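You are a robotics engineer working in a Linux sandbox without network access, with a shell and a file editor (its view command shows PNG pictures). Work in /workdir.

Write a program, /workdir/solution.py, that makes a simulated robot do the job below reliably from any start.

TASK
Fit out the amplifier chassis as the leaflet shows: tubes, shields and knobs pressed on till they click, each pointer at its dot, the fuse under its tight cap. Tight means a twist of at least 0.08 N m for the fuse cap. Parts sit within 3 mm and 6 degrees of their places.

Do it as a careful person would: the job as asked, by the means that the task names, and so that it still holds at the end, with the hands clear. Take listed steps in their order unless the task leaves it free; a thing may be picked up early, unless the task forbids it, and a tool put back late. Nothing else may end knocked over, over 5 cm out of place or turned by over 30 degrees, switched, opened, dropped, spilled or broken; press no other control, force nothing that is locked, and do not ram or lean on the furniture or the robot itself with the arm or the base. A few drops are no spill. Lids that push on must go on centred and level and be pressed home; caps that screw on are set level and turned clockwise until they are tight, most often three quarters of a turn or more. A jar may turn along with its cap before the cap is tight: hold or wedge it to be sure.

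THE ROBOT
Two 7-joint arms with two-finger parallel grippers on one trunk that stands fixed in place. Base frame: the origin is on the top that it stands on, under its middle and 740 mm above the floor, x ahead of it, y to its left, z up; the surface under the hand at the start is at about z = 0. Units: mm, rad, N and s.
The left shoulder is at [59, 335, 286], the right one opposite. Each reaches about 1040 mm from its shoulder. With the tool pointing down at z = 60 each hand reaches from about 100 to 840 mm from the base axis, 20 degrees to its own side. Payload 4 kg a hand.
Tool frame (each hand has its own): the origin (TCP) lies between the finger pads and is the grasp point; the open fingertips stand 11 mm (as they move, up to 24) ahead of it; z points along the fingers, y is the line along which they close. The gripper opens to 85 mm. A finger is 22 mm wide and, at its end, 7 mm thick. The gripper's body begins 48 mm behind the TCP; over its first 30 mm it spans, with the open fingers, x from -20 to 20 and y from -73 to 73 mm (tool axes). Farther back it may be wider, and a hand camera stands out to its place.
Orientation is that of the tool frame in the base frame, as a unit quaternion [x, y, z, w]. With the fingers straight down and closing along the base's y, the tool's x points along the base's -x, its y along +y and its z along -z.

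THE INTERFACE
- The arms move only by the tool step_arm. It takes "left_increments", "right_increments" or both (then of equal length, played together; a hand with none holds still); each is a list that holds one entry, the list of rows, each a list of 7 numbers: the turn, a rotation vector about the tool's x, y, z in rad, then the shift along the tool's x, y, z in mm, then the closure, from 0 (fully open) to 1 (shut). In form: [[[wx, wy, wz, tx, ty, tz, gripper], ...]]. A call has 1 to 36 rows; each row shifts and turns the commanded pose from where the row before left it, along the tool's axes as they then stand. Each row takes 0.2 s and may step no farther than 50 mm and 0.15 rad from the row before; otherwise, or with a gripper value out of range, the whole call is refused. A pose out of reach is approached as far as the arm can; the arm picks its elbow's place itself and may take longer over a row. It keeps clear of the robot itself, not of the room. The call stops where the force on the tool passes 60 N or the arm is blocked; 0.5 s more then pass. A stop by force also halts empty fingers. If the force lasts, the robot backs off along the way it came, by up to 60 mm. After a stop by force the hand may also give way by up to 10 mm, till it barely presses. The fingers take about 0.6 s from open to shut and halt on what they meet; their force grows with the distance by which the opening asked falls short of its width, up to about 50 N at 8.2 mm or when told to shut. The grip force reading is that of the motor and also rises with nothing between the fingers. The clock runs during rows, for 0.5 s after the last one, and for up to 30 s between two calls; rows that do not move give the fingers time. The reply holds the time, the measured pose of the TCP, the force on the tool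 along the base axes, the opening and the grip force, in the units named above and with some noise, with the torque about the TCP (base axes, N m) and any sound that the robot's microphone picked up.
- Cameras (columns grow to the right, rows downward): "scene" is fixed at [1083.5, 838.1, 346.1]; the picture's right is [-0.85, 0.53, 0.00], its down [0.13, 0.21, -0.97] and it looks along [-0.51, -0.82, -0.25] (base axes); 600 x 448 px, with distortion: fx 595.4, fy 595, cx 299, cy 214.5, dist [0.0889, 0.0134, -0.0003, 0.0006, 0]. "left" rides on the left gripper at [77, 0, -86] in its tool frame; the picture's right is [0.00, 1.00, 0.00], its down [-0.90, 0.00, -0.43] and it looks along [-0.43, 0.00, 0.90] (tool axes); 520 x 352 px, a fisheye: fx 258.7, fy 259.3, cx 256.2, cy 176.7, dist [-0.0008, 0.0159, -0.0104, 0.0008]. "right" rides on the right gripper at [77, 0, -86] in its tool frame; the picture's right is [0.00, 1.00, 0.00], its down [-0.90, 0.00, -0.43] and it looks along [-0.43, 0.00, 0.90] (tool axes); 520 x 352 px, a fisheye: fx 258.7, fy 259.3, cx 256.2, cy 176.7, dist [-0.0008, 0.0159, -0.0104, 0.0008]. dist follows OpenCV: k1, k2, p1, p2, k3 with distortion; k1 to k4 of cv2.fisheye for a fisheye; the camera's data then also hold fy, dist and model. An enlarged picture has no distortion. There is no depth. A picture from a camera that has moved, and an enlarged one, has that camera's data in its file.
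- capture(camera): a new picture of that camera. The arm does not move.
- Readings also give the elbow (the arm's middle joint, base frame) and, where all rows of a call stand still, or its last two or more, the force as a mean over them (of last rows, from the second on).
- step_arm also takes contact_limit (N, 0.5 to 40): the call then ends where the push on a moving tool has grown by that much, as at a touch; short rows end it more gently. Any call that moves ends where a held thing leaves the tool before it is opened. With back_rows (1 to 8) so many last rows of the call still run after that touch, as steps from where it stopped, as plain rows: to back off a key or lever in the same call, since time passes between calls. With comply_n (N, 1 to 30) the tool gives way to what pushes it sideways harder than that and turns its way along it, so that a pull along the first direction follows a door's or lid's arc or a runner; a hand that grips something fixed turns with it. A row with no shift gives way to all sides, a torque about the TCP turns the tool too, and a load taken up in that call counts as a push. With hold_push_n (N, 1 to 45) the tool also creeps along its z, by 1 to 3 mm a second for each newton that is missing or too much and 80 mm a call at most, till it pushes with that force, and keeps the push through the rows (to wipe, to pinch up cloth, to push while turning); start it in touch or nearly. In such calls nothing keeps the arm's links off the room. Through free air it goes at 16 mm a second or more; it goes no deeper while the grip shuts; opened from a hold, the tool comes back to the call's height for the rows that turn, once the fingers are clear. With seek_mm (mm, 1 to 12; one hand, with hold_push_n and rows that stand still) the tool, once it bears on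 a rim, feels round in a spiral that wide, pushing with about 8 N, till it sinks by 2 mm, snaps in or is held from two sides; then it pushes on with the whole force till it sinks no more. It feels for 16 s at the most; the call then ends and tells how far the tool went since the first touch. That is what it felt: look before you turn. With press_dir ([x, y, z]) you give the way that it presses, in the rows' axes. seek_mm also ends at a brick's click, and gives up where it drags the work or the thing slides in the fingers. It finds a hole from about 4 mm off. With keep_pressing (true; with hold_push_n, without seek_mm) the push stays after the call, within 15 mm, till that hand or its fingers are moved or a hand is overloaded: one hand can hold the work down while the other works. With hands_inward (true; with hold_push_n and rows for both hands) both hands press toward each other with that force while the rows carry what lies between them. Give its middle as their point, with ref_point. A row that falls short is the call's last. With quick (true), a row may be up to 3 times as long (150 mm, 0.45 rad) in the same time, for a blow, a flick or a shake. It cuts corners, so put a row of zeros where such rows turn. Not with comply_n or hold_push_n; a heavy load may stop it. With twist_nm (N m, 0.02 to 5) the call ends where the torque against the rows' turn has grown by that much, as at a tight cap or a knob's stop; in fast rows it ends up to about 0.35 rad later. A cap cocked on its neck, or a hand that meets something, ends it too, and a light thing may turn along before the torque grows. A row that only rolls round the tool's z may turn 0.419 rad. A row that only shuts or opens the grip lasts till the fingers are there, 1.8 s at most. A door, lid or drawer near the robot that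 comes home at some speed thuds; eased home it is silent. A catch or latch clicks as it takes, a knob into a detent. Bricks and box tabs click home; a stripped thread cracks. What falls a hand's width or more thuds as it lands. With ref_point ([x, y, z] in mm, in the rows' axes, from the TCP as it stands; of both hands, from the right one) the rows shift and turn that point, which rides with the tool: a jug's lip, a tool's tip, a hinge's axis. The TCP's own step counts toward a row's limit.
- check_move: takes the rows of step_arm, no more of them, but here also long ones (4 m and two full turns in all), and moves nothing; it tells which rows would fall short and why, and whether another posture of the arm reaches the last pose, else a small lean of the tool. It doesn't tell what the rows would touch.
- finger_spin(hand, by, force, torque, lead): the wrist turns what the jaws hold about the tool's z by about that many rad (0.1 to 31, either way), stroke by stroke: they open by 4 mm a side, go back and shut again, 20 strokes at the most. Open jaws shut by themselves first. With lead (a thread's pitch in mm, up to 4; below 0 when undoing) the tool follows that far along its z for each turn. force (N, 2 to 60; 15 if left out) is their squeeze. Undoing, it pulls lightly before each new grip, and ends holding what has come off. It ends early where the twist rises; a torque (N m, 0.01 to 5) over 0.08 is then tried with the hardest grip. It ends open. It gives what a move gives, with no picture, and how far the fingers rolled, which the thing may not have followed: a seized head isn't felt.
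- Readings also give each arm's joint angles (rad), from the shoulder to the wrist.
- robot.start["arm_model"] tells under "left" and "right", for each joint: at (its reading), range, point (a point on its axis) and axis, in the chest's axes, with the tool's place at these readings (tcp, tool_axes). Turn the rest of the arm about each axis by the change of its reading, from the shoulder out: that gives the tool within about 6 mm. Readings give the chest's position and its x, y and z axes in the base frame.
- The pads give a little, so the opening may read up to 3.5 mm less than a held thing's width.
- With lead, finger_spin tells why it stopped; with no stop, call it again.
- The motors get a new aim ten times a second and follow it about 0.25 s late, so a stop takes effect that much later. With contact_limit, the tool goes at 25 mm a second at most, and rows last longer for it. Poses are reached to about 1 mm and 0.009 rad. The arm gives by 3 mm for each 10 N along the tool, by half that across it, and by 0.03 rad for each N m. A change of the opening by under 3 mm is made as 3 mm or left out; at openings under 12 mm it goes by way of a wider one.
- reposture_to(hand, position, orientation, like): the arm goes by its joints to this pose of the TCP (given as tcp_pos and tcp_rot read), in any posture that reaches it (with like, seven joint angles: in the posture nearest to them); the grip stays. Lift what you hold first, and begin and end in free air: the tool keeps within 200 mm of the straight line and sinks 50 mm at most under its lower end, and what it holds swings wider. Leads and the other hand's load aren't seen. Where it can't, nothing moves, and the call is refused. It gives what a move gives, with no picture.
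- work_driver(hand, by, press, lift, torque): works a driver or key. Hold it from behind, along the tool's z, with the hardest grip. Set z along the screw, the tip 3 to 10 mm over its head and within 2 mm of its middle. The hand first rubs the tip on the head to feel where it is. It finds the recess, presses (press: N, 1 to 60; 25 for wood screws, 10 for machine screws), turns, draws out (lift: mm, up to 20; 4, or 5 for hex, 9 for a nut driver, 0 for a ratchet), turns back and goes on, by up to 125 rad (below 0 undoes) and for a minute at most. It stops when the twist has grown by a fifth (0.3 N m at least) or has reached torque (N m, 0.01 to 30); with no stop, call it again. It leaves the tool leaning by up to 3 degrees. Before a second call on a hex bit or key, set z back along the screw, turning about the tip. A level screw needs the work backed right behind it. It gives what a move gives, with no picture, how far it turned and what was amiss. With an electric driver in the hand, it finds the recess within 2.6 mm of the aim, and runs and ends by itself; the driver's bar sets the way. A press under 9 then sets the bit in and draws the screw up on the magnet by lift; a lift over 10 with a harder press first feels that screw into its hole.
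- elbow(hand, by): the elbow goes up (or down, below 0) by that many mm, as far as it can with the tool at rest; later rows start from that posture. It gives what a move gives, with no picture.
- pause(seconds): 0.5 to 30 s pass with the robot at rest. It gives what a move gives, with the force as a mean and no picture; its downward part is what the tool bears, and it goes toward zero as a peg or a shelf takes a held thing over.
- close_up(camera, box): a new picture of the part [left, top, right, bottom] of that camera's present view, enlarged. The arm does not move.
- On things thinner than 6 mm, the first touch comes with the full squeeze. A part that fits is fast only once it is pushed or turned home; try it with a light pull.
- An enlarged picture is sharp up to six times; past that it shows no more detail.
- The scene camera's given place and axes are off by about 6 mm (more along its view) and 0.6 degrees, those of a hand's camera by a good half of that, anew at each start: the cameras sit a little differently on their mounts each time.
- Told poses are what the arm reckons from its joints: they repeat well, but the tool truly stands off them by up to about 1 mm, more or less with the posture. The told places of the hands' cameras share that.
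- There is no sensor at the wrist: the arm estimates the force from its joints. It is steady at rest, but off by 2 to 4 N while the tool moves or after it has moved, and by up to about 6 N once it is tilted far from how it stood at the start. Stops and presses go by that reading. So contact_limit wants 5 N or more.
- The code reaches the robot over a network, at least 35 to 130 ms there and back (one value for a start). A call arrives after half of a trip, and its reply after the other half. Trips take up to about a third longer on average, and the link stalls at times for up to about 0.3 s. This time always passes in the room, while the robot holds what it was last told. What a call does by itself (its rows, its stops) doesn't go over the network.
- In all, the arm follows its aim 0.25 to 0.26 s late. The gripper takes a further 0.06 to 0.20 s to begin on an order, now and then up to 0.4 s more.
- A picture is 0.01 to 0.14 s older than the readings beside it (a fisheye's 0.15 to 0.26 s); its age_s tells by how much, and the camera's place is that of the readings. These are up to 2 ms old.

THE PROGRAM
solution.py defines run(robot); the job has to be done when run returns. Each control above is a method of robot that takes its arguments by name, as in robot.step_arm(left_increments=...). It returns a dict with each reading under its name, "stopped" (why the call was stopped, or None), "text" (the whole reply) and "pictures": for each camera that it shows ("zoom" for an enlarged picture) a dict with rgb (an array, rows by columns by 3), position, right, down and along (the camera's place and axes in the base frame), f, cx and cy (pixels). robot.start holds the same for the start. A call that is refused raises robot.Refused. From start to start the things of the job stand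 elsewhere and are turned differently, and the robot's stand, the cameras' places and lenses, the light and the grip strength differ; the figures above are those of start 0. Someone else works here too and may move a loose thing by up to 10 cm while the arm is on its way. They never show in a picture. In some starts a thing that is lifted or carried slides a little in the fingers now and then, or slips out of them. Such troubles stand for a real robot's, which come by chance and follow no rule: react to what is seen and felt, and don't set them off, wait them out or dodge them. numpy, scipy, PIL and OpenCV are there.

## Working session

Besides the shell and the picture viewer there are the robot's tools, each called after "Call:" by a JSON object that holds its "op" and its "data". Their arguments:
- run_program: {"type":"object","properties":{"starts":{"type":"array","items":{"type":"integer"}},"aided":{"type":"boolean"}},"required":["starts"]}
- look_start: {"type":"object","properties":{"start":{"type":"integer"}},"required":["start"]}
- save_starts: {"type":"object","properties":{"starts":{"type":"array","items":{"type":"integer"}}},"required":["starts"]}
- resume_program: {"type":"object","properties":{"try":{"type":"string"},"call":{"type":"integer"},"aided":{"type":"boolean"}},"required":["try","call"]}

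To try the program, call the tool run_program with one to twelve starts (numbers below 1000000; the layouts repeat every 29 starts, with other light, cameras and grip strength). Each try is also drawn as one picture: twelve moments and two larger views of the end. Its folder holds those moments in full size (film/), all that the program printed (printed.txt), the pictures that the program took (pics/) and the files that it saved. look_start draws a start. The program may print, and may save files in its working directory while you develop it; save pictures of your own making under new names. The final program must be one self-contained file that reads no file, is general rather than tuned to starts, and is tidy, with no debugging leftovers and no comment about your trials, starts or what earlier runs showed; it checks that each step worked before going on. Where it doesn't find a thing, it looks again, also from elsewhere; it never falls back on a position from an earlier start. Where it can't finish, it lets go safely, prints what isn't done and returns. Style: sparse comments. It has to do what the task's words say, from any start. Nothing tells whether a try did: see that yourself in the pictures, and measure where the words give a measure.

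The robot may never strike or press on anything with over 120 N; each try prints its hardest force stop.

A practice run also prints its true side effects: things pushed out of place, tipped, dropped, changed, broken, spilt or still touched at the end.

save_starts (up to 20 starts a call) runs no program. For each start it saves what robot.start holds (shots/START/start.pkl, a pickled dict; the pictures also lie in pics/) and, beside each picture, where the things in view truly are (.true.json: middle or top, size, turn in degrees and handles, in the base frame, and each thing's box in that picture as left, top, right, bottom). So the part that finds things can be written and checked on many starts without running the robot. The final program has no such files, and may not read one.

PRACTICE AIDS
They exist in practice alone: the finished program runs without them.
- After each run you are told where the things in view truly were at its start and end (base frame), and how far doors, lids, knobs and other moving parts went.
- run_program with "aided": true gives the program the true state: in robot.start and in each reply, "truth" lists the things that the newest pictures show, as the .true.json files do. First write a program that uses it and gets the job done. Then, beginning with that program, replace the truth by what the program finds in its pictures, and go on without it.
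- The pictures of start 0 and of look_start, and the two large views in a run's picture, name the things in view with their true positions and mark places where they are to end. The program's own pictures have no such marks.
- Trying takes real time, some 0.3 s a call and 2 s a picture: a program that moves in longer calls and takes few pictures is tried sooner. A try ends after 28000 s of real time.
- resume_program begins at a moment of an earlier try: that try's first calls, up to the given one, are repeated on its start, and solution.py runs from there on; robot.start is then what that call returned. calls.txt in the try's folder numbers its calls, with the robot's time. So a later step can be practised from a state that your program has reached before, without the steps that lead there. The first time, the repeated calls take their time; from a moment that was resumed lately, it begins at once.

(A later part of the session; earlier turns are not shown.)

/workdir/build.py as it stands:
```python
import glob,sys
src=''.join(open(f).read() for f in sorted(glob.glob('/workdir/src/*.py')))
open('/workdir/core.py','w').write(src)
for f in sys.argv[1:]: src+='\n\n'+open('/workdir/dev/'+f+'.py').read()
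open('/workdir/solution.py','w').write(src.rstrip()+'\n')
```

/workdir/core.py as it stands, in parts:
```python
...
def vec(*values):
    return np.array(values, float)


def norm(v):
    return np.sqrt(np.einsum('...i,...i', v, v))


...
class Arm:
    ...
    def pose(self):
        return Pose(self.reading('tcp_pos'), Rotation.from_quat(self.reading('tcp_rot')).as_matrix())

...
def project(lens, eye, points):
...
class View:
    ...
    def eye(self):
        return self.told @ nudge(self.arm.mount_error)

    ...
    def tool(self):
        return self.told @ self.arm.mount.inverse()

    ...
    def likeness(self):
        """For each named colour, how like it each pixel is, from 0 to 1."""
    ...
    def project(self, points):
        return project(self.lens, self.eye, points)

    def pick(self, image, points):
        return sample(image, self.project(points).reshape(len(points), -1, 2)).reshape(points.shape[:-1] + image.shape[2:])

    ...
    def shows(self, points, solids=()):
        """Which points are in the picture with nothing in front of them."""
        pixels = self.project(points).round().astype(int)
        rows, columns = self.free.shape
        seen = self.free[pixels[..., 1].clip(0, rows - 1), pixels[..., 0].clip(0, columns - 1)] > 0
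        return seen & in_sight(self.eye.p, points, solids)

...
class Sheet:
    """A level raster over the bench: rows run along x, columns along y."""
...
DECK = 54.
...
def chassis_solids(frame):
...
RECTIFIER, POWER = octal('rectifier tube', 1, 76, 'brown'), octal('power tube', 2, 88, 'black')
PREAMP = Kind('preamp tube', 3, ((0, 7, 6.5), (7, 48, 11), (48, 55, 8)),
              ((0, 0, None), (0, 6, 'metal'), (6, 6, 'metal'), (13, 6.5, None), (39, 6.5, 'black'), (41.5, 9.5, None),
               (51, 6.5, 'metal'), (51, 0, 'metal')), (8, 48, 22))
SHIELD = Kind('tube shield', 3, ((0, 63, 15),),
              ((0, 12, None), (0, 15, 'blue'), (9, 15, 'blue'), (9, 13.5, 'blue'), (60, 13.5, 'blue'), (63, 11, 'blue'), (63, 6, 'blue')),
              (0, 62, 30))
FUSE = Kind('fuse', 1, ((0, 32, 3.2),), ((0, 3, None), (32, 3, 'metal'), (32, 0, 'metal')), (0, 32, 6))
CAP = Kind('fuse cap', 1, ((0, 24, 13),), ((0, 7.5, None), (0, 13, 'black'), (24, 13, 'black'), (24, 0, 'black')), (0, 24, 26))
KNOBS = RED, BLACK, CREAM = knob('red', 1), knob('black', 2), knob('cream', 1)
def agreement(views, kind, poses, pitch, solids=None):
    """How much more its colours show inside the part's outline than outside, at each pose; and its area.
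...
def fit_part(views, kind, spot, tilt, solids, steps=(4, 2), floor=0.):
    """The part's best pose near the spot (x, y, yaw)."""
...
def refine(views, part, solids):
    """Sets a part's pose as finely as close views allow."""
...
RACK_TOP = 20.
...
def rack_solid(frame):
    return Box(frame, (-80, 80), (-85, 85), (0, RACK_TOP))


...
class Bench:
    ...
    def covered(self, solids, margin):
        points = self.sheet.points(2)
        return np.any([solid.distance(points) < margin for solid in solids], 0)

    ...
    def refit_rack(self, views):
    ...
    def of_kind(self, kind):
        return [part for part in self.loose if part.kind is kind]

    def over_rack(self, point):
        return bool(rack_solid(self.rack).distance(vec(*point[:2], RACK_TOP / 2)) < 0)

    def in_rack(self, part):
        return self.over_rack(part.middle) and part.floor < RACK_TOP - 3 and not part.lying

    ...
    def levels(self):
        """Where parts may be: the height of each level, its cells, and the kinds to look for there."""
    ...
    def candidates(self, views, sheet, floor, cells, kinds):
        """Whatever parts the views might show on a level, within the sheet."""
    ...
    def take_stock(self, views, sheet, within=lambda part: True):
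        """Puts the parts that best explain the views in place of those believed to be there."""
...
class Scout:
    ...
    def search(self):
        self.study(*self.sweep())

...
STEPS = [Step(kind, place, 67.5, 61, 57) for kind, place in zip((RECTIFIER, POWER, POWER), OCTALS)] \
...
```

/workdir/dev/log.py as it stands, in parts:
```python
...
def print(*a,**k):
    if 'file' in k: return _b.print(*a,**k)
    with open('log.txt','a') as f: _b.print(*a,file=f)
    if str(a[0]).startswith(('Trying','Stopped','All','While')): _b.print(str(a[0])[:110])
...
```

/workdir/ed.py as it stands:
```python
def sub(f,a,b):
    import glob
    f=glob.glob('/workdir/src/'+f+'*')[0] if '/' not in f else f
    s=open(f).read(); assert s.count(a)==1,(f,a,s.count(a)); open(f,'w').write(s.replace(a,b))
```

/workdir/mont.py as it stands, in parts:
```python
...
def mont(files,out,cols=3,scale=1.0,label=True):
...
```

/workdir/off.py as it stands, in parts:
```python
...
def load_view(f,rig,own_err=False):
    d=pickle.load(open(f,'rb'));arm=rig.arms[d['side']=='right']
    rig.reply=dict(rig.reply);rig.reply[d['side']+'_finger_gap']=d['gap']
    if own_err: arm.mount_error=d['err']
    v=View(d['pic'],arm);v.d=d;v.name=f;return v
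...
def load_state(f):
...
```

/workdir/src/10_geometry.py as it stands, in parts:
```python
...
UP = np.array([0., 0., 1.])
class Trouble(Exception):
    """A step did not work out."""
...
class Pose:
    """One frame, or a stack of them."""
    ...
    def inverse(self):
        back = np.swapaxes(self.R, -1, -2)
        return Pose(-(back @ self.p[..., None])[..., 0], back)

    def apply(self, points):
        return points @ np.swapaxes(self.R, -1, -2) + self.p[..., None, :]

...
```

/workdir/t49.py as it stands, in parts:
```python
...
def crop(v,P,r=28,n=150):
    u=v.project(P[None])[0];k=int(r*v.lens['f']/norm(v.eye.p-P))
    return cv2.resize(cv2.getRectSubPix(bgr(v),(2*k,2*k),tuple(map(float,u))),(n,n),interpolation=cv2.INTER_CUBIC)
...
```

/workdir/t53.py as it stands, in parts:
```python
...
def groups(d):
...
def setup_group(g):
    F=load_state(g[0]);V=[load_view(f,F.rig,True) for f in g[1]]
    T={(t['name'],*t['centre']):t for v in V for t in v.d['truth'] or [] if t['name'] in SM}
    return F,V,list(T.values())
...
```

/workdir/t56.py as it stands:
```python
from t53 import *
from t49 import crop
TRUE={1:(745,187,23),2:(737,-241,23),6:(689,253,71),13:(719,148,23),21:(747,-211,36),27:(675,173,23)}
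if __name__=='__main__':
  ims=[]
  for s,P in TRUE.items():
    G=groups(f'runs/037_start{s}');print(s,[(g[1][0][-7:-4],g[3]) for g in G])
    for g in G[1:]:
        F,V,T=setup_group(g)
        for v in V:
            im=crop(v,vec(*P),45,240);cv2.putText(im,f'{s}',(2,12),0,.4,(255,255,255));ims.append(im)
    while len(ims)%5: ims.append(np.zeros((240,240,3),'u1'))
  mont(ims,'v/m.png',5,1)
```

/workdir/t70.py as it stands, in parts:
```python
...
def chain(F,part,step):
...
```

View /workdir/v/m.png

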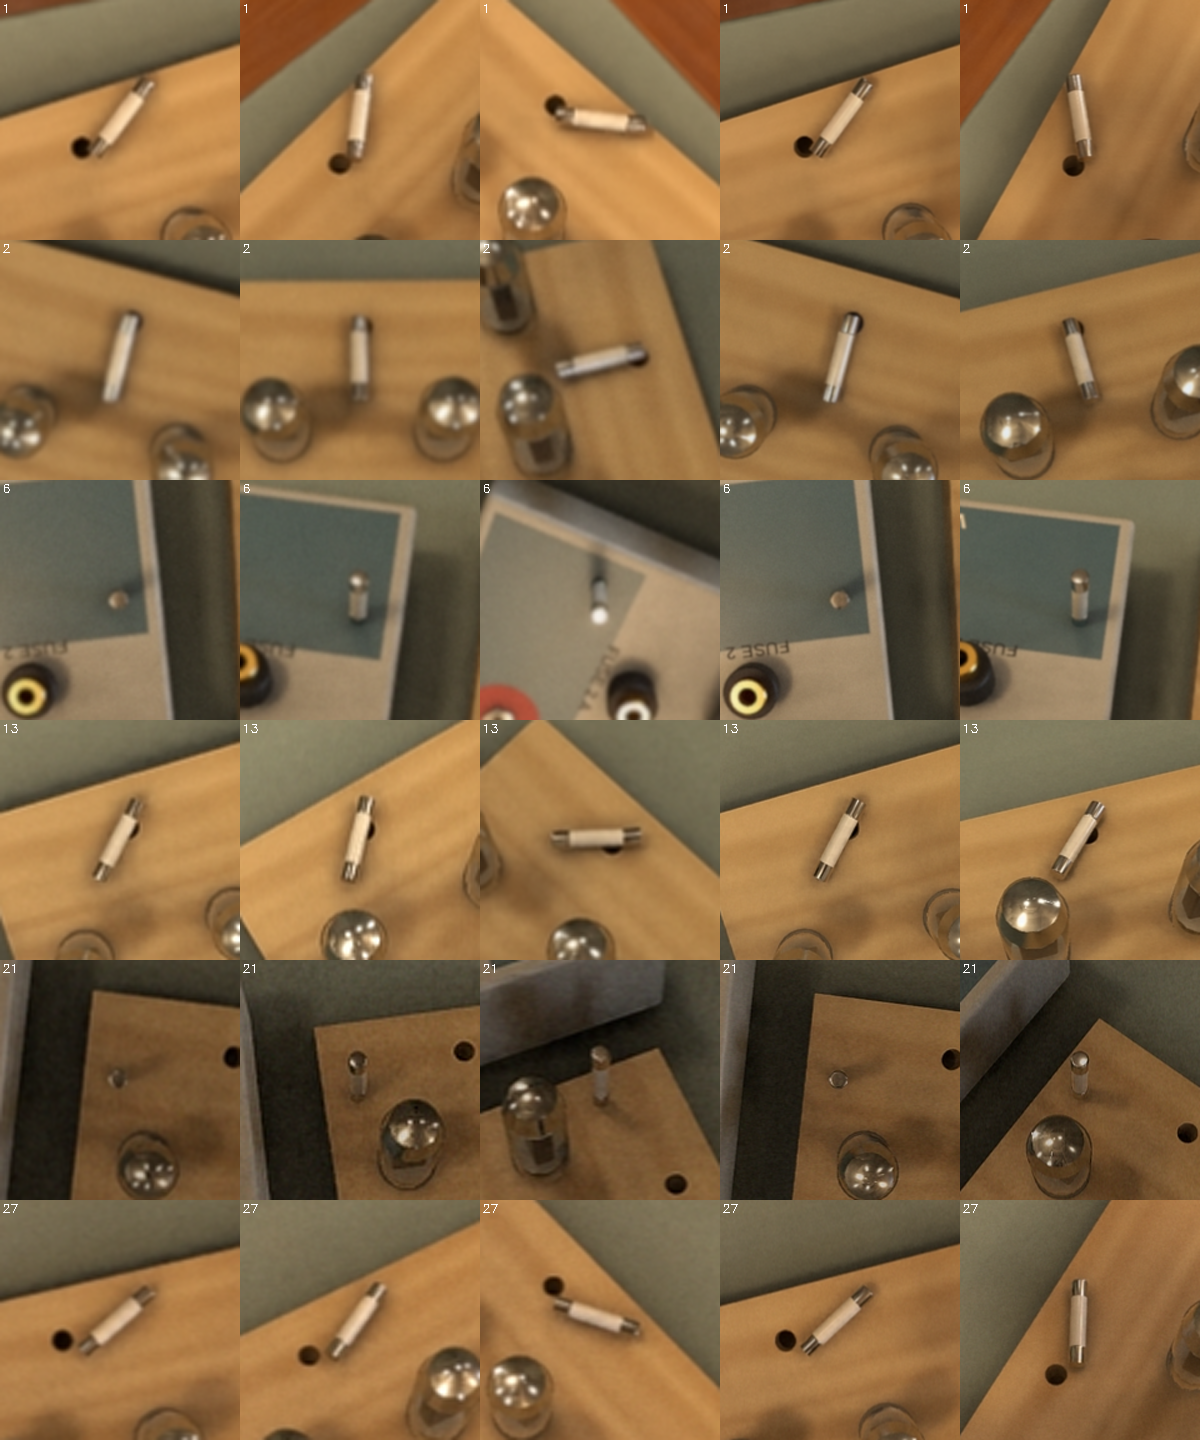

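```bash
cd /workdir && cat > t72.py <<'E'
from t56 import *
import core
ims=[]
for s,P in TRUE.items():
    G=groups(f'runs/037_start{s}')
    for g in G[1:]:
        F,V,T=setup_group(g);v=V[1]
        row=[crop(v,vec(*P),45,160)]
        px=v.project(vec(*P)[None])[0];r=45*v.lens['f']/norm(v.eye.p-P)
        def cr(m):
            M=np.array([[r/80,0,px[0]-r],[0,r/80,px[1]-r]]);return cv2.cvtColor(cv2.warpAffine((m.clip(0,1)*255).astype('u1'),M,(160,160),flags=cv2.WARP_INVERSE_MAP|cv2.INTER_LINEAR),cv2.COLOR_GRAY2BGR)
        L=v.likeness;c=v.colours
        row+=[cr(L['metal']),cr(L['paper']),cr(L['cream']),cr(L['wood']),cr(c[...,1]*2+.2),cr(c[...,2]+.7),cr(c[...,0]*.5+.4)]
        ims+=row
mont(ims,'v/m.png',8,.9)
E
export OMP_NUM_THREADS=1 OPENBLAS_NUM_THREADS=1; python3 t72.py
```

```text
(no output)
```

View /workdir/v/m.png

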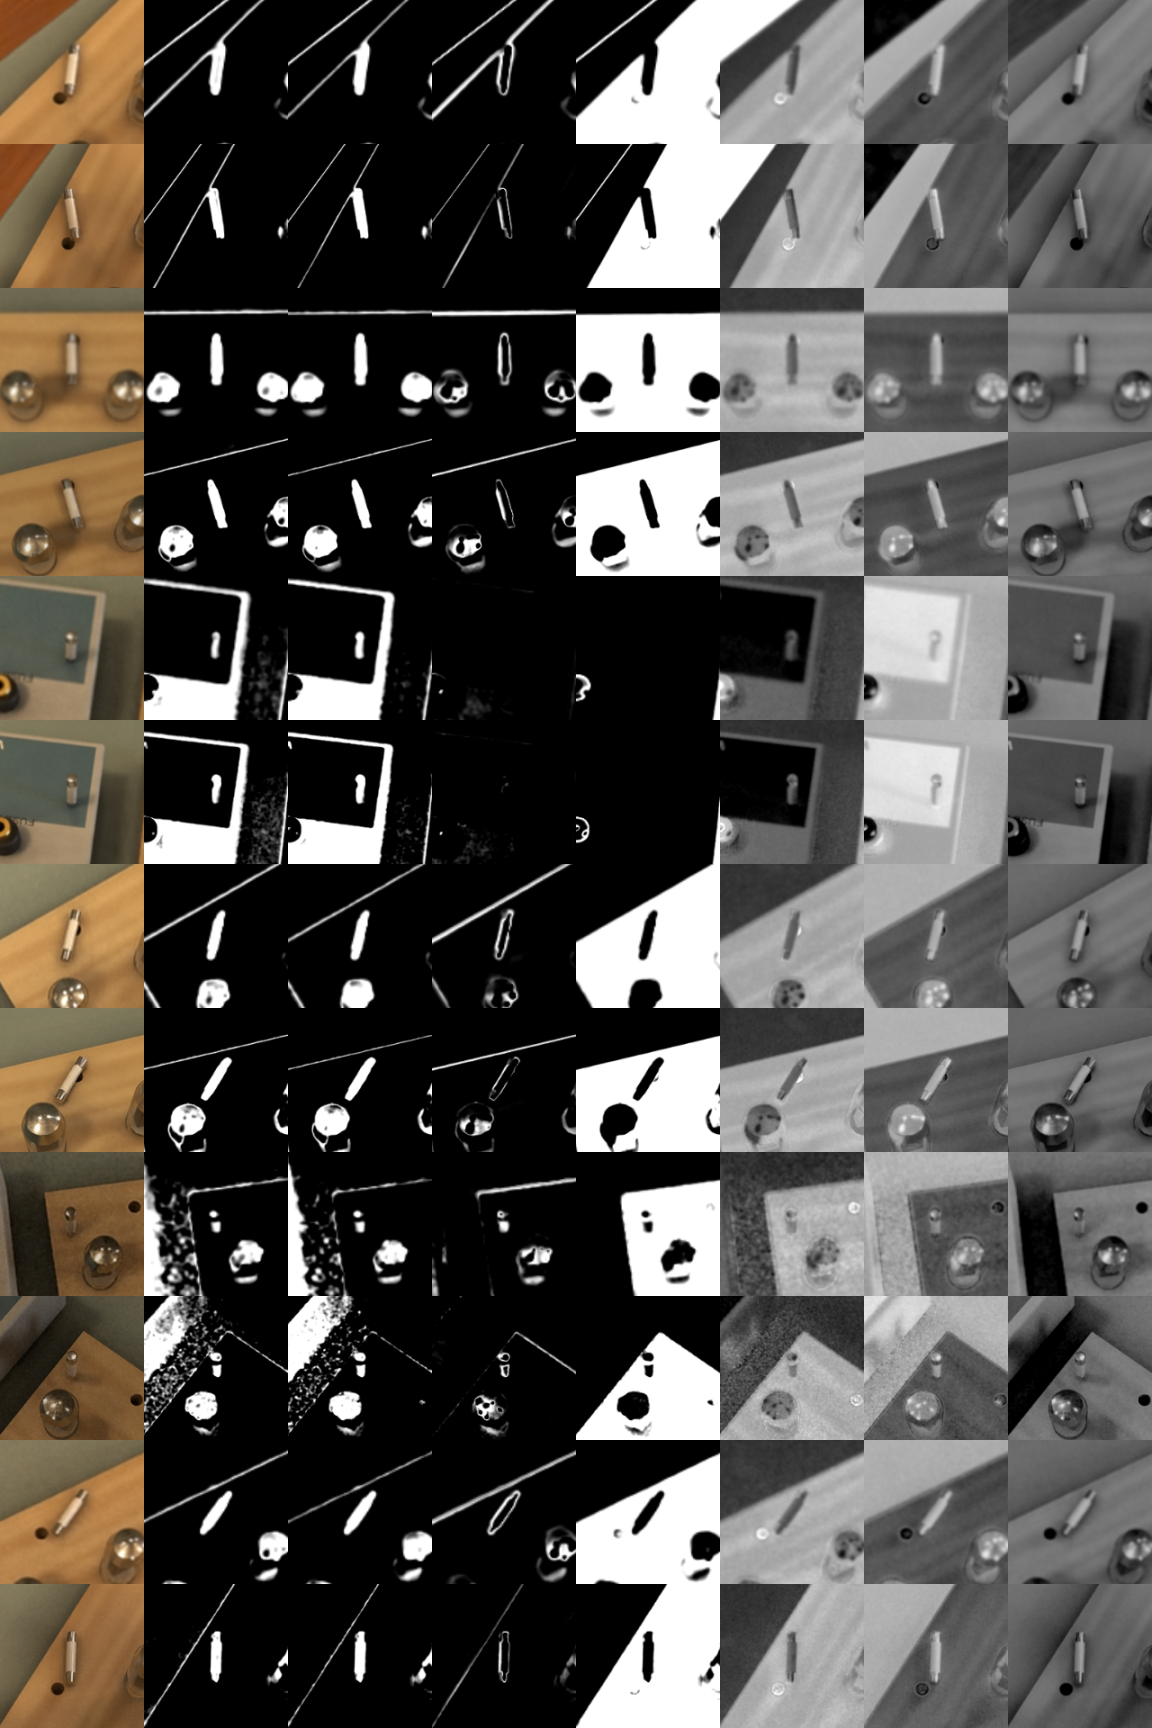

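```bash
cd /workdir && cat > e6.py <<'E'
from ed import sub
sub('50','''        kinds = [kind for kind in (RECTIFIER, POWER, PREAMP, SHIELD, CAP, *KNOBS)
                 if sum(part.kind is kind for part in self.fitted) < kind.count]
        yield 0., top, kinds
        if fallen := [kind for kind in kinds if kind in self.fallen]:
            yield RACK_TOP, self.covered([rack_solid(self.rack)], 0), fallen
            yield DECK, self.covered(chassis_solids(self.chassis)[:1], 0), fallen
''','''        rack, deck = (self.covered([solid], 0) for solid in (rack_solid(self.rack), chassis_solids(self.chassis)[0]))
        for group in ((RECTIFIER, POWER, PREAMP, SHIELD, CAP, *KNOBS), self.fallen & {FUSE}):
            kinds = [kind for kind in group if sum(part.kind is kind for part in self.fitted) < kind.count]
            fallen = [kind for kind in kinds if kind in self.fallen]
            yield from (level for level in ((0., top, kinds), (RACK_TOP, rack, fallen), (DECK, deck, fallen)) if level[2])
''')
sub('50','''        points, screens = sheet.points(floor + 11), self.screens + [solid for part in self.fitted for solid in part.solids]
''','''        height = min(kinds[0].radius, 11)
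        points, screens = sheet.points(floor + height), self.screens + [solid for part in self.fitted for solid in part.solids]
''')
sub('50',"'blue', 'red', 'cream')}","'blue', 'red', 'cream', 'paper')}")
sub('50',"cv2.GaussianBlur(fused[kind.colour], (0, 0), 1) > 0.3","cv2.GaussianBlur(fused[kind.colour], (0, 0), height / 11) > 0.3")
sub('50','''        solids = chassis_solids(self.chassis) + [rack_solid(self.rack)] + screens[len(self.screens):]
''','''        found = [replace(part, score=part.score - run_on(views, part)) if part.kind is FUSE else part for part in found]
        solids = chassis_solids(self.chassis) + [rack_solid(self.rack)] + screens[len(self.screens):]
''')
sub('45','''def edge_field(''','''def run_on(views, part):
    """How much like the part it still looks beyond its ends, as along a pale edge."""
    beyond = part.pose @ Pose(vec(-0.9, 0.9)[:, None] * part.kind.length * UP, np.tile(np.eye(3), (2, 1, 1)))
    return max(agreement(views, part.kind, beyond, 3)[0].max(), 0)


def edge_field(''')
sub('45',"((0, 3, None), (32, 3, 'metal'), (32, 0, 'metal'))","((0, 3, None), (32, 3, 'paper'), (32, 0, 'paper'))")
sub('60','''    """Ways to hold a part: tool poses in its frame, their costs, and the openings before and after shutting."""
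''','''    """Ways to hold a part: tool poses in its frame, their costs, and the openings before and after shutting.

    A thin part is taken deeper by dip, with the fingertips on the ground.
    """
''')
sub('60','''    width: float

''','''    width: float
    dip: float = 0.

''')
sub('60','''    heights = np.arange(0.5, kind.length)
    x, _, z = np.moveaxis(tool.inverse().apply(heights[:, None] * UP), -1, 0)
''','''    heights, dip = np.arange(0.5, kind.length), 3.5 * (lying and kind is FUSE)
    x, _, z = np.moveaxis(tool.inverse().apply(heights[:, None] * UP - [dip, 0, 0]), -1, 0)
''')
sub('60','good = (contact >= 7) &','good = (contact >= 7 - dip) &')
sub('60','2 * kind.radius + 8, width)[good]','2 * kind.radius + 8, width, dip)[good]')
sub('80','grasp = part.pose @ hold.tool\n','grasp = part.pose @ hold.tool - hold.dip * UP\n')
sub('80','''        self.search()
        raise Trouble(f'no {step''','''        if self.searches.count(step) > 1:
            self.bench.fallen.add(step.kind)
        self.search()
        raise Trouble(f'no {step''')
E
python3 e6.py; python3 build.py hooks log; cat > t73.py <<'E'
from t56 import *
from t70 import chain
for s,P in TRUE.items():
    G=groups(f'runs/037_start{s}');P=vec(*P)
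    for g in G:
        F,V,T=setup_group(g);b=F.bench;first=g is G[0]
        if not first: b.fallen={FUSE}
        R=135 if g[3]==3 else 40;c=g[2];t=time.time()
        b.loose=[p for p in b.loose if p.kind is not FUSE]
        b.refit_rack(V) if b.over_rack(c) else 0
        b.take_stock(V,Sheet(*(c[:2,None]+(R+32)*vec(-1,1)),4),lambda part: norm((part.middle-c)[:2])<R)
        L=b.of_kind(FUSE)
        if g[3]==2 and not first: [refine(V,p,b.screens) for p in L if not b.in_rack(p)]
        print(s,g[3],round(time.time()-t,1),[((p.middle-P).round(1).tolist(),p.tilt,round(float(p.score),2)) for p in L])
    if L:
        p=max(L,key=lambda p:p.score);b.loose=[q for q in b.loose if q.kind is not FUSE and not b.in_rack(q)];print('   ',chain(F,p,STEPS[9]))
E
export OMP_NUM_THREADS=1 OPENBLAS_NUM_THREADS=1; python3 t73.py
```

```text
1 2 0.3 [([-6.9, 15.1, -1.0], 0, 0.79)]
1 3 1.9 [([0.5, -1.7, 0.2], 90, 0.76), ([-19.5, 104.3, 34.2], 90, 0.45)]
1 2 0.7 [([0.5, -0.8, 0.2], 90, 0.8)]
    ['l48>90', 'l27', 'ok']
2 2 0.3 [([13.9, -2.9, -1.0], 0, 0.73)]
2 3 2.0 [([0.3, -0.1, 0.2], 90, 0.85), ([-27.7, 59.9, 0.2], 90, 0.36)]
2 2 0.7 [([-0.1, -0.4, 0.2], 90, 0.76)]
    ['r49>90', 'r28', 'ok']
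6 2 0.4 [([59.0, -109.4, -49.0], 0, 0.68)]
6 3 5.1 [([28.9, -14.8, -13.8], 90, 0.47), ([48.9, 11.2, -13.8], 90, 0.39)]
6 2 0.8 [([-14.0, -13.4, -13.8], 90, 0.56), ([22.0, -13.9, -13.8], 90, 0.49)]
    ['l46>90', 'l26', 'ok']
13 2 0.3 [([3.7, -4.0, -1.0], 0, 0.72)]
13 3 5.0 [([-0.5, 0.4, 0.2], 90, 0.77)]
13 2 0.7 [([0.2, 0.4, 0.2], 90, 0.71)]
    ['l47>90', 'l26', 'ok']
21 2 0.5 [([15.1, -41.8, -14.0], 0, 0.64)]
21 3 1.8 [([38.0, 48.8, 21.2], 90, 0.46)]
21 2 0.8 []
27 2 0.3 [([-2.4, 21.3, -1.0], 0, 0.8)]
27 3 4.3 [([-0.3, 1.5, 0.2], 90, 0.78)]
27 2 0.7 [([-0.2, 0.9, 0.2], 90, 0.74)]
    ['l47>90', 'l26', 'ok']
```

```bash
cd /workdir && cat > e7.py <<'E'
from ed import sub
sub('50','if part.kind is FUSE else part for part in found]','if part.kind is FUSE and part.lying else part for part in found]')
E
python3 e7.py; python3 build.py hooks log; export OMP_NUM_THREADS=1 OPENBLAS_NUM_THREADS=1; python3 t73.py; cat > t74.py <<'E'
from t56 import *
for s,fl in ((6,54),(21,20)):
    G=groups(f'runs/037_start{s}');P=vec(*TRUE[s])
    for g in G[1:]:
        F,V,T=setup_group(g);b=F.bench
        p=fit_part(V,FUSE,vec(*P[:2],0),0,b.screens,(2,1),fl);print(s,p.middle-P,p.score,[round(float(agreement([v],FUSE,p.pose[None],2)[0][0]),2) for v in V],[round(float(v.pick(v.likeness['paper'],vec(*P[:2],fl+3.2)[None])[0]),2) for v in V])
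E
python3 t74.py
```

```text
1 2 0.3 [([-6.9, 15.1, -1.0], 0, 0.79)]
1 3 1.8 [([0.5, -1.7, 0.2], 90, 0.76), ([-19.5, 104.3, 34.2], 90, 0.45)]
1 2 0.6 [([0.5, -0.8, 0.2], 90, 0.8)]
    ['l48>90', 'l27', 'ok']
2 2 0.3 [([13.9, -2.9, -1.0], 0, 0.73)]
2 3 1.8 [([0.3, -0.1, 0.2], 90, 0.85), ([-27.7, 59.9, 0.2], 90, 0.36)]
2 2 0.7 [([-0.1, -0.4, 0.2], 90, 0.76)]
    ['r49>90', 'r28', 'ok']
6 2 0.4 [([59.0, -109.4, -49.0], 0, 0.68)]
6 3 5.7 [([28.9, -14.8, -13.8], 90, 0.47), ([-1.1, -12.8, -1.0], 0, 0.53), ([48.9, 95.2, -1.0], 0, 0.47), ([48.9, 109.2, -1.0], 0, 0.44), ([48.9, 11.2, -13.8], 90, 0.39), ([48.9, 37.2, -1.0], 0, 0.33)]
6 2 0.9 [([-14.0, -13.4, -13.8], 90, 0.56), ([22.5, -13.9, -1.0], 0, 0.61), ([8.5, -13.9, -1.0], 0, 0.61)]
    ['l13', 'ok']
13 2 0.3 [([3.7, -4.0, -1.0], 0, 0.72)]
13 3 5.4 [([-0.5, 0.4, 0.2], 90, 0.77)]
13 2 0.7 [([0.2, 0.4, 0.2], 90, 0.71)]
    ['l47>90', 'l26', 'ok']
21 2 0.5 [([15.1, -41.8, -14.0], 0, 0.64)]
21 3 1.8 [([-0.0, 0.8, 0.0], 0, 0.59), ([38.0, 48.8, 21.2], 90, 0.46)]
21 2 0.7 []
27 2 0.3 [([-2.4, 21.3, -1.0], 0, 0.8)]
27 3 4.9 [([-0.3, 1.5, 0.2], 90, 0.78), ([-106.3, 89.5, -7.0], 0, 0.53)]
27 2 0.7 [([-0.2, 0.9, 0.2], 90, 0.74)]
    ['l47>90', 'l26', 'ok']
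6 [ 0.  1. -1.] 0.4546809888425053 [0.65, 0.53, -0.24] [1.0, 0.5, 0.38]
6 [ 0.  0. -1.] 0.6708180456847513 [0.71, 0.61] [1.0, 0.56]
21 [1. 1. 0.] 0.5737626600830906 [0.52, 0.38, 0.62] [0.94, 0.37, 0.98]
21 [0. 0. 0.] 0.5905293965908568 [0.59, 0.52] [1.0, 0.93]
```

```bash
cd /workdir && cat > t75.py <<'E'
from t56 import *
import core
for s,fl in ((6,54),(21,20)):
    G=groups(f'runs/037_start{s}');P=vec(*TRUE[s])
    for g in G[1:]:
        F,V,T=setup_group(g);b=F.bench;b.fallen={FUSE};R=135 if g[3]==3 else 40;c=g[2]
        sheet=Sheet(*(c[:2,None]+(R+32)*vec(-1,1)),4)
        sp=core.spot_parts
        def spy(views,kind,tilt,seeds,floor):
            r=sp(views,kind,tilt,seeds,floor)
            if kind is FUSE and tilt==0 and floor==fl: print('  seeds',len(seeds),'nearest',norm(seeds-P[:2]).min().round(1),[(q[:2]-P[:2]).round().tolist() for q in r])
            return r
        core.spot_parts=spy
        L=[p for lv in b.levels() if lv[2]==[FUSE] for p in b.candidates(V,sheet,*lv)]
        core.spot_parts=sp
        print(s,g[3],[((p.middle-P).round().tolist(),p.tilt,round(float(p.score),2)) for p in L if norm(p.middle-P)<20])
E
export OMP_NUM_THREADS=1 OPENBLAS_NUM_THREADS=1; python3 t75.py
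```

```text
  seeds 1080 nearest 3.3 [[49.0, 139.0], [49.0, 95.0], [1.0, -13.0], [49.0, 159.0], [49.0, 119.0], [21.0, -13.0], [49.0, 35.0], [49.0, 75.0], [-27.0, 131.0]]
6 3 [([-1.0, -13.0, -1.0], 0, 0.53), ([15.0, -13.0, -1.0], 0, 0.46)]
  seeds 214 nearest 2.2 [[-8.0, -14.0], [12.0, -14.0], [36.0, -14.0], [-32.0, -14.0], [-52.0, -14.0], [36.0, 54.0], [16.0, 70.0]]
6 2 [([-8.0, -14.0, -1.0], 0, 0.64), ([8.0, -14.0, -1.0], 0, 0.61), ([-8.0, -14.0, -1.0], 0, 0.64)]
  seeds 22 nearest 2.1 [[2.0, 1.0], [-122.0, -123.0], [-30.0, -75.0]]
21 3 [([-0.0, 1.0, 0.0], 0, 0.59)]
  seeds 3 nearest 36.5 []
21 2 []
```

```bash
cd /workdir && cat > e8.py <<'E'
from ed import sub
sub('50',"(0, 0), height / 11) > 0.3","(0, 0), 1) > 0.027 * height")
sub('50','''        rack, deck = (self.covered([solid], 0) for solid in (rack_solid(self.rack), chassis_solids(self.chassis)[0]))
''','''        rack = self.covered([rack_solid(self.rack)], 0)
        deck = ndimage.binary_erosion(self.covered(chassis_solids(self.chassis)[:1], 0), iterations=2)
''')
E
python3 e8.py; python3 build.py hooks log; export OMP_NUM_THREADS=1 OPENBLAS_NUM_THREADS=1; python3 t73.py
```

```text
1 2 0.4 [([-6.9, 15.1, -1.0], 0, 0.79)]
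1 3 2.0 [([0.5, -1.7, 0.2], 90, 0.76)]
1 2 0.8 [([0.5, -0.8, 0.2], 90, 0.8)]
    ['l48>90', 'l27', 'ok']
2 2 0.3 [([13.9, -2.9, -1.0], 0, 0.73)]
2 3 2.3 [([0.3, -0.1, 0.2], 90, 0.85), ([-27.7, 59.9, 0.2], 90, 0.36)]
2 2 0.9 [([-0.1, -0.4, 0.2], 90, 0.76)]
    ['r49>90', 'r28', 'ok']
6 2 0.4 [([59.0, -109.4, -49.0], 0, 0.68)]
6 3 5.5 [([4.9, 131.2, -13.8], 90, 0.36)]
6 2 0.7 [([0.5, 0.1, -1.0], 0, 0.69)]
    ['l12', 'ok']
13 2 0.3 [([3.7, -4.0, -1.0], 0, 0.72)]
13 3 4.2 [([-0.5, 0.4, 0.2], 90, 0.77)]
13 2 1.6 [([0.2, 0.4, 0.2], 90, 0.71)]
    ['l47>90', 'l26', 'ok']
21 2 0.6 [([15.1, -41.8, -14.0], 0, 0.64)]
21 3 2.1 [([-0.0, 0.8, 0.0], 0, 0.59), ([26.0, 126.8, 21.2], 90, 0.42)]
21 2 0.6 []
27 2 0.3 [([-2.4, 21.3, -1.0], 0, 0.8)]
27 3 4.3 [([-0.3, 1.5, 0.2], 90, 0.78), ([-106.3, 89.5, -7.0], 0, 0.53)]
27 2 0.6 [([-0.2, 0.9, 0.2], 90, 0.74)]
    ['l47>90', 'l26', 'ok']
```

```bash
cd /workdir && export OMP_NUM_THREADS=1 OPENBLAS_NUM_THREADS=1; python3 t75.py; cat > t76.py <<'E'
from t56 import *
G=groups('runs/037_start21');P=vec(*TRUE[21]);g=G[2];F,V,T=setup_group(g);b=F.bench
pts=Sheet(*(P[:2,None]+vec(-6,7)),2).points(23.2)
for v in V: print(v.shows(pts,b.screens).astype(int)[3],v.pick(v.likeness['paper'],pts).round(1)[3])
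print(b.rack.inverse().apply(P[None]))
G=groups('runs/037_start27');P=vec(*TRUE[27]);F,V,T=setup_group(G[1]);b=F.bench
mont([crop(v,P+[-106.3,89.5,-7],30,200) for v in V],'v/m.png',3,1)
E
python3 t76.py
```

```text
  seeds 1216 nearest 12.1 [[-27.0, 135.0], [37.0, 55.0], [29.0, 135.0], [-55.0, 135.0], [-3.0, 59.0], [37.0, 79.0], [1.0, 131.0]]
6 3 []
  seeds 249 nearest 1.9 [[0.0, 2.0], [36.0, 54.0], [16.0, 70.0]]
6 2 [([0.0, 0.0, -1.0], 0, 0.69)]
  seeds 63 nearest 2.1 [[2.0, 1.0], [-122.0, -123.0], [-30.0, -71.0]]
21 3 [([-0.0, 1.0, 0.0], 0, 0.59)]
  seeds 10 nearest 32.9 [[-33.0, -12.0]]
21 2 []
[1 1 1 1 1 1 1] [0.  0.  1.  1.  1.  0.8 0. ]
[1 1 1 1 1 1 1] [0.  0.  0.  0.9 0.9 0.  0. ]
[[48.8  71.47 36.  ]]
```

View /workdir/v/m.png

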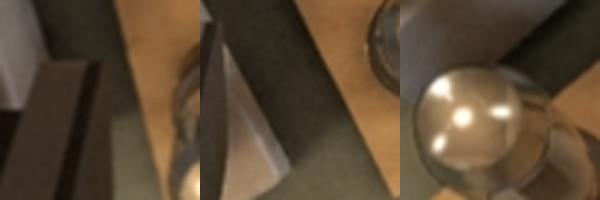

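```bash
cd /workdir && cat > e9.py <<'E'
from ed import sub
sub('50',"(0, 0), 1) > 0.027 * height","(0, 0), 1) > 0.3")
sub('50','''    def candidates(self, views, sheet, floor, cells, kinds):
        """Whatever parts the views might show on a level, within the sheet."""
        height = min(kinds[0].radius, 11)
''','''    def candidates(self, views, area, floor, cells, kinds):
        """Whatever parts the views might show on a level, within the area's ranges of x and y."""
        sheet, height = (Sheet(*area, 2), FUSE.radius) if FUSE in kinds else (Sheet(*area, 4), 11)
''')
sub('50','def take_stock(self, views, sheet, within','def take_stock(self, views, area, within')
sub('50','self.candidates(views, sheet, *level)','self.candidates(views, area, *level)')
sub('70','bench.take_stock(close, Sheet((320, 920), bench.chassis.p[1] + vec(-600, 560), 4))','bench.take_stock(close, ((320, 920), bench.chassis.p[1] + vec(-600, 560)))')
sub('70','''        sheet = Sheet(*(centre[:2, None] + (radius + 32) * vec(-1, 1)), 4)
        bench.take_stock(views, sheet, lambda''','''        area = centre[:2, None] + (radius + 32) * vec(-1, 1)
        bench.take_stock(views, area, lambda''')
E
python3 e9.py; python3 build.py hooks log; sed -i 's/Sheet(\*(c\[:2,None\]+(R+32)\*vec(-1,1)),4)/c[:2,None]+(R+32)*vec(-1,1)/' t73.py t75.py; export OMP_NUM_THREADS=1 OPENBLAS_NUM_THREADS=1; python3 t73.py; cat > t77.py <<'E'
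from off import *
from t64 import sweeps
import time
TRUE={1:(745,187,23),2:(737,-241,23),6:(689,253,71),13:(719,148,23),21:(747,-211,36),27:(675,173,23)}
for s,P in TRUE.items():
    d=f'runs/037_start{s}';F=load_state(sorted(glob.glob(d+'/s0*.pkl'))[0]);b=F.bench
    fs=sorted(glob.glob(d+'/v*.pkl'))[-19:];V=[load_view(f,F.rig,True) for f in fs];V=[v for v in V if v.lens.get('model')!='fisheye' and v.d['tag']=='sweep']
    b.fallen={FUSE};t=time.time()
    L=[p for lv in b.levels() if lv[2]==[FUSE] for p in b.candidates(V,((320,920),b.chassis.p[1]+vec(-600,560)),*lv)]
    print(s,len(V),round(time.time()-t),[((p.middle-P).round().tolist(),p.tilt,round(float(p.score),2)) for p in L if p.score>.33],flush=True)
E
python3 t77.py
```

```text
1 2 0.4 [([-6.9, 15.1, -1.0], 0, 0.79)]
1 3 2.7 [([0.5, -1.7, 0.2], 90, 0.76), ([-125.5, -37.7, 13.0], 0, 0.38)]
1 2 0.6 [([0.5, -0.8, 0.2], 90, 0.8)]
    ['l48>90', 'l27', 'ok']
2 2 0.3 [([13.9, -2.9, -1.0], 0, 0.73)]
2 3 2.8 [([0.3, -0.1, 0.2], 90, 0.85)]
2 2 0.8 [([-0.1, -0.4, 0.2], 90, 0.76)]
    ['r49>90', 'r28', 'ok']
6 2 0.4 [([59.0, -109.4, -49.0], 0, 0.68)]
6 3 7.4 [([38.9, 71.2, -13.8], 90, 0.43), ([10.9, 127.2, -13.8], 90, 0.36), ([38.9, 123.2, -1.0], 0, 0.34)]
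6 2 0.8 [([0.5, 0.1, -1.0], 0, 0.69)]
    ['l12', 'ok']
13 2 0.3 [([3.7, -4.0, -1.0], 0, 0.72)]
13 3 5.6 [([-0.5, 0.4, 0.2], 90, 0.77)]
13 2 0.8 [([0.2, 0.4, 0.2], 90, 0.71)]
    ['l47>90', 'l26', 'ok']
21 2 0.5 [([15.1, -41.8, -14.0], 0, 0.64)]
21 3 3.2 []
21 2 0.8 [([0.6, 0.7, 0.0], 0, 0.64)]
    ['r13', 'ok']
27 2 0.3 [([-2.4, 21.3, -1.0], 0, 0.8)]
27 3 5.2 [([-0.3, 1.5, 0.2], 90, 0.78)]
27 2 0.6 [([-0.2, 0.9, 0.2], 90, 0.74)]
    ['l47>90', 'l26', 'ok']
1 7 34 [([-387.0, 100.0, -7.0], 0, 0.48), ([-11.0, 564.0, -7.0], 0, 0.38), ([-205.0, 670.0, -7.0], 0, 0.35), ([-97.0, 576.0, -7.0], 0, 0.34), ([1.0, 518.0, -7.0], 0, 0.34), ([-87.0, 498.0, -7.0], 0, 0.33), ([-409.0, 98.0, -7.0], 0, 0.39), ([-131.0, -172.0, -20.0], 90, 0.55), ([-125.0, -168.0, -20.0], 90, 0.53), ([-423.0, 112.0, -20.0], 90, 0.63), ([-423.0, 114.0, -20.0], 90, 0.47), ([-115.0, -164.0, -20.0], 90, 0.34), ([1.0, -2.0, 0.0], 90, 0.76), ([3.0, -4.0, 0.0], 90, 0.8), ([-111.0, 42.0, 0.0], 90, 0.35), ([-111.0, 42.0, 0.0], 90, 0.35), ([-125.0, 30.0, 0.0], 90, 0.35), ([-125.0, 30.0, 0.0], 90, 0.36), ([1.0, -2.0, 0.0], 90, 0.7), ([1.0, -2.0, 0.0], 90, 0.69), ([-27.0, 290.0, 47.0], 0, 0.62), ([-39.0, 292.0, 47.0], 0, 0.42), ([-91.0, 358.0, 47.0], 0, 0.38), ([-93.0, 238.0, 47.0], 0, 0.39), ([-91.0, 296.0, 47.0], 0, 0.41), ([-59.0, 362.0, 47.0], 0, 0.38), ([-87.0, 434.0, 47.0], 0, 0.41), ([-89.0, 380.0, 47.0], 0, 0.49), ([-43.0, 360.0, 34.0], 90, 0.45), ([-43.0, 356.0, 34.0], 90, 0.37), ([-97.0, 346.0, 34.0], 90, 0.53), ([-41.0, 250.0, 34.0], 90, 0.37), ([-45.0, 250.0, 34.0], 90, 0.42), ([-25.0, 194.0, 34.0], 90, 0.38)]
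2 7 34 [([-91.0, -189.0, -7.0], 0, 0.44), ([-147.0, 603.0, -7.0], 0, 0.41), ([-61.0, 513.0, -7.0], 0, 0.39), ([-197.0, -177.0, -7.0], 0, 0.35), ([-217.0, -187.0, -7.0], 0, 0.35), ([-219.0, -35.0, -7.0], 0, 0.35), ([-93.0, -185.0, -20.0], 90, 0.44), ([-93.0, -185.0, -20.0], 90, 0.35), ([-53.0, 507.0, -20.0], 90, 0.41), ([-53.0, 507.0, -20.0], 90, 0.39), ([-1.0, -1.0, 0.0], 90, 0.84), ([-1.0, -1.0, 0.0], 90, 0.83), ([-1.0, -1.0, 0.0], 90, 0.84), ([-1.0, -1.0, 0.0], 90, 0.83), ([-7.0, 1.0, 0.0], 90, 0.55), ([-3.0, 1.0, 0.0], 90, 0.6), ([-7.0, 315.0, 47.0], 0, 0.51), ([-23.0, 325.0, 47.0], 0, 0.34), ([5.0, 257.0, 47.0], 0, 0.41), ([-63.0, 383.0, 47.0], 0, 0.38), ([7.0, 329.0, 34.0], 90, 0.64), ([7.0, 329.0, 34.0], 90, 0.63), ([31.0, 209.0, 34.0], 90, 0.61), ([31.0, 213.0, 34.0], 90, 0.56), ([5.0, 277.0, 34.0], 90, 0.42), ([19.0, 271.0, 34.0], 90, 0.51), ([19.0, 271.0, 34.0], 90, 0.48), ([-25.0, 317.0, 34.0], 90, 0.34), ([25.0, 261.0, 34.0], 90, 0.43), ([-15.0, 269.0, 34.0], 90, 0.45), ([-11.0, 273.0, 34.0], 90, 0.47)]
6 7 33 [([43.0, -412.0, -55.0], 0, 0.42), ([29.0, 492.0, -55.0], 0, 0.42), ([85.0, 286.0, -55.0], 0, 0.42), ([5.0, -284.0, -68.0], 90, 0.38), ([-3.0, -302.0, -68.0], 90, 0.37), ([1.0, -292.0, -68.0], 90, 0.51), ([-125.0, -74.0, -68.0], 90, 0.43), ([39.0, 178.0, -1.0], 0, 0.56), ([-25.0, 192.0, -1.0], 0, 0.37), ([-25.0, 252.0, -1.0], 0, 0.35), ([9.0, 252.0, -1.0], 0, 0.35), ([21.0, 268.0, -1.0], 0, 0.38), ([-3.0, 194.0, -14.0], 90, 0.36), ([3.0, 198.0, -14.0], 90, 0.44), ([39.0, 194.0, -14.0], 90, 0.42), ([39.0, 192.0, -14.0], 90, 0.57), ([37.0, 68.0, -14.0], 90, 0.44), ([37.0, 74.0, -14.0], 90, 0.49), ([13.0, 260.0, -14.0], 90, 0.48), ([15.0, 260.0, -14.0], 90, 0.37), ([5.0, 194.0, -14.0], 90, 0.41), ([5.0, 194.0, -14.0], 90, 0.35)]
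13 7 31 [([-169.0, -178.0, -7.0], 0, 0.38), ([9.0, 518.0, -7.0], 0, 0.33), ([-3.0, -328.0, -7.0], 0, 0.4), ([-61.0, 604.0, -7.0], 0, 0.36), ([81.0, 644.0, -7.0], 0, 0.35), ([-155.0, 62.0, -7.0], 0, 0.34), ([-77.0, -184.0, -20.0], 90, 0.42), ([-65.0, -172.0, -20.0], 90, 0.51), ([-65.0, -172.0, -20.0], 90, 0.51), ([-69.0, -176.0, -20.0], 90, 0.49), ([-393.0, 536.0, -20.0], 90, 0.42), ([-1.0, 2.0, 0.0], 90, 0.75), ([-1.0, 2.0, 0.0], 90, 0.78), ([1.0, -0.0, 0.0], 90, 0.75), ([-3.0, 2.0, 0.0], 90, 0.69), ([-29.0, 294.0, 47.0], 0, 0.44), ([-93.0, 236.0, 47.0], 0, 0.4), ([-89.0, 384.0, 47.0], 0, 0.43), ([-91.0, 418.0, 47.0], 0, 0.43), ([-95.0, 296.0, 47.0], 0, 0.37), ([-87.0, 332.0, 47.0], 0, 0.36), ([-27.0, 190.0, 47.0], 0, 0.35), ([-97.0, 362.0, 47.0], 0, 0.34), ([-65.0, 242.0, 34.0], 90, 0.38), ([-63.0, 242.0, 34.0], 90, 0.36), ([-29.0, 296.0, 34.0], 90, 0.62), ([-29.0, 296.0, 34.0], 90, 0.62), ([-63.0, 300.0, 34.0], 90, 0.35), ([-99.0, 340.0, 34.0], 90, 0.57), ([-47.0, 246.0, 34.0], 90, 0.44), ([-65.0, 360.0, 34.0], 90, 0.37), ([-65.0, 360.0, 34.0], 90, 0.35)]
21 7 30 [([-201.0, -67.0, -20.0], 0, 0.47), ([-211.0, 377.0, -20.0], 0, 0.36), ([27.0, 543.0, -20.0], 0, 0.38), ([17.0, 601.0, -20.0], 0, 0.37), ([19.0, 613.0, -33.0], 90, 0.38), ([19.0, 613.0, -33.0], 90, 0.41), ([-345.0, 9.0, -33.0], 90, 0.4), ([-69.0, -191.0, -33.0], 90, 0.45), ([-63.0, -191.0, -33.0], 90, 0.43), ([1.0, 1.0, 0.0], 0, 0.55), ([-11.0, 241.0, 34.0], 0, 0.47), ([-43.0, 313.0, 34.0], 0, 0.45), ([-37.0, 299.0, 34.0], 0, 0.48), ([-9.0, 307.0, 34.0], 0, 0.43), ([21.0, 323.0, 34.0], 0, 0.45), ([-5.0, 195.0, 34.0], 0, 0.4), ([21.0, 231.0, 34.0], 0, 0.51), ([31.0, 275.0, 34.0], 0, 0.44), ([27.0, 127.0, 21.0], 90, 0.49), ([27.0, 131.0, 21.0], 90, 0.49), ([5.0, 199.0, 21.0], 90, 0.52), ([13.0, 197.0, 21.0], 90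, 0.45), ([25.0, 183.0, 21.0], 90, 0.56), ([25.0, 183.0, 21.0], 90, 0.53), ([-31.0, 115.0, 21.0], 90, 0.48), ([23.0, 243.0, 21.0], 90, 0.6), ([23.0, 243.0, 21.0], 90, 0.55)]
27 7 30 [([-71.0, 587.0, -7.0], 0, 0.44), ([-43.0, 541.0, -7.0], 0, 0.37), ([-57.0, 611.0, -7.0], 0, 0.35), ([-185.0, -143.0, -7.0], 0, 0.35), ([45.0, 521.0, -7.0], 0, 0.35), ([-29.0, -141.0, -20.0], 90, 0.49), ([-23.0, -141.0, -20.0], 90, 0.4), ([-179.0, -79.0, -20.0], 90, 0.37), ([-179.0, -93.0, -20.0], 90, 0.51), ([-207.0, -15.0, -20.0], 90, 0.37), ([-211.0, -7.0, -20.0], 90, 0.34), ([-23.0, 685.0, -20.0], 90, 0.37), ([-115.0, 65.0, 13.0], 0, 0.41), ([-143.0, 33.0, 13.0], 0, 0.38), ([3.0, -7.0, 13.0], 0, 0.34), ([-143.0, 63.0, 13.0], 0, 0.35), ([-1.0, 1.0, 0.0], 90, 0.74), ([-1.0, 1.0, 0.0], 90, 0.76), ([-101.0, 49.0, 0.0], 90, 0.44), ([-101.0, 49.0, 0.0], 90, 0.45), ([-111.0, 49.0, 0.0], 90, 0.33), ([-101.0, 49.0, 0.0], 90, 0.43), ([43.0, 303.0, 47.0], 0, 0.73), ([27.0, 313.0, 47.0], 0, 0.36), ([45.0, 249.0, 47.0], 0, 0.42), ([-21.0, 313.0, 47.0], 0, 0.38), ([-21.0, 403.0, 47.0], 0, 0.43), ([23.0, 391.0, 47.0], 0, 0.37), ([47.0, 207.0, 47.0], 0, 0.33), ([-19.0, 253.0, 47.0], 0, 0.4), ([43.0, 315.0, 34.0], 90, 0.53), ([43.0, 315.0, 34.0], 90, 0.53), ([19.0, 267.0, 34.0], 90, 0.33), ([21.0, 267.0, 34.0], 90, 0.39), ([47.0, 193.0, 34.0], 90, 0.4), ([47.0, 199.0, 34.0], 90, 0.48), ([43.0, 315.0, 34.0], 90, 0.36), ([41.0, 371.0, 34.0], 90, 0.36), ([-7.0, 167.0, 34.0], 90, 0.36), ([45.0, 253.0, 34.0], 90, 0.45), ([45.0, 253.0, 34.0], 90, 0.44)]
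```

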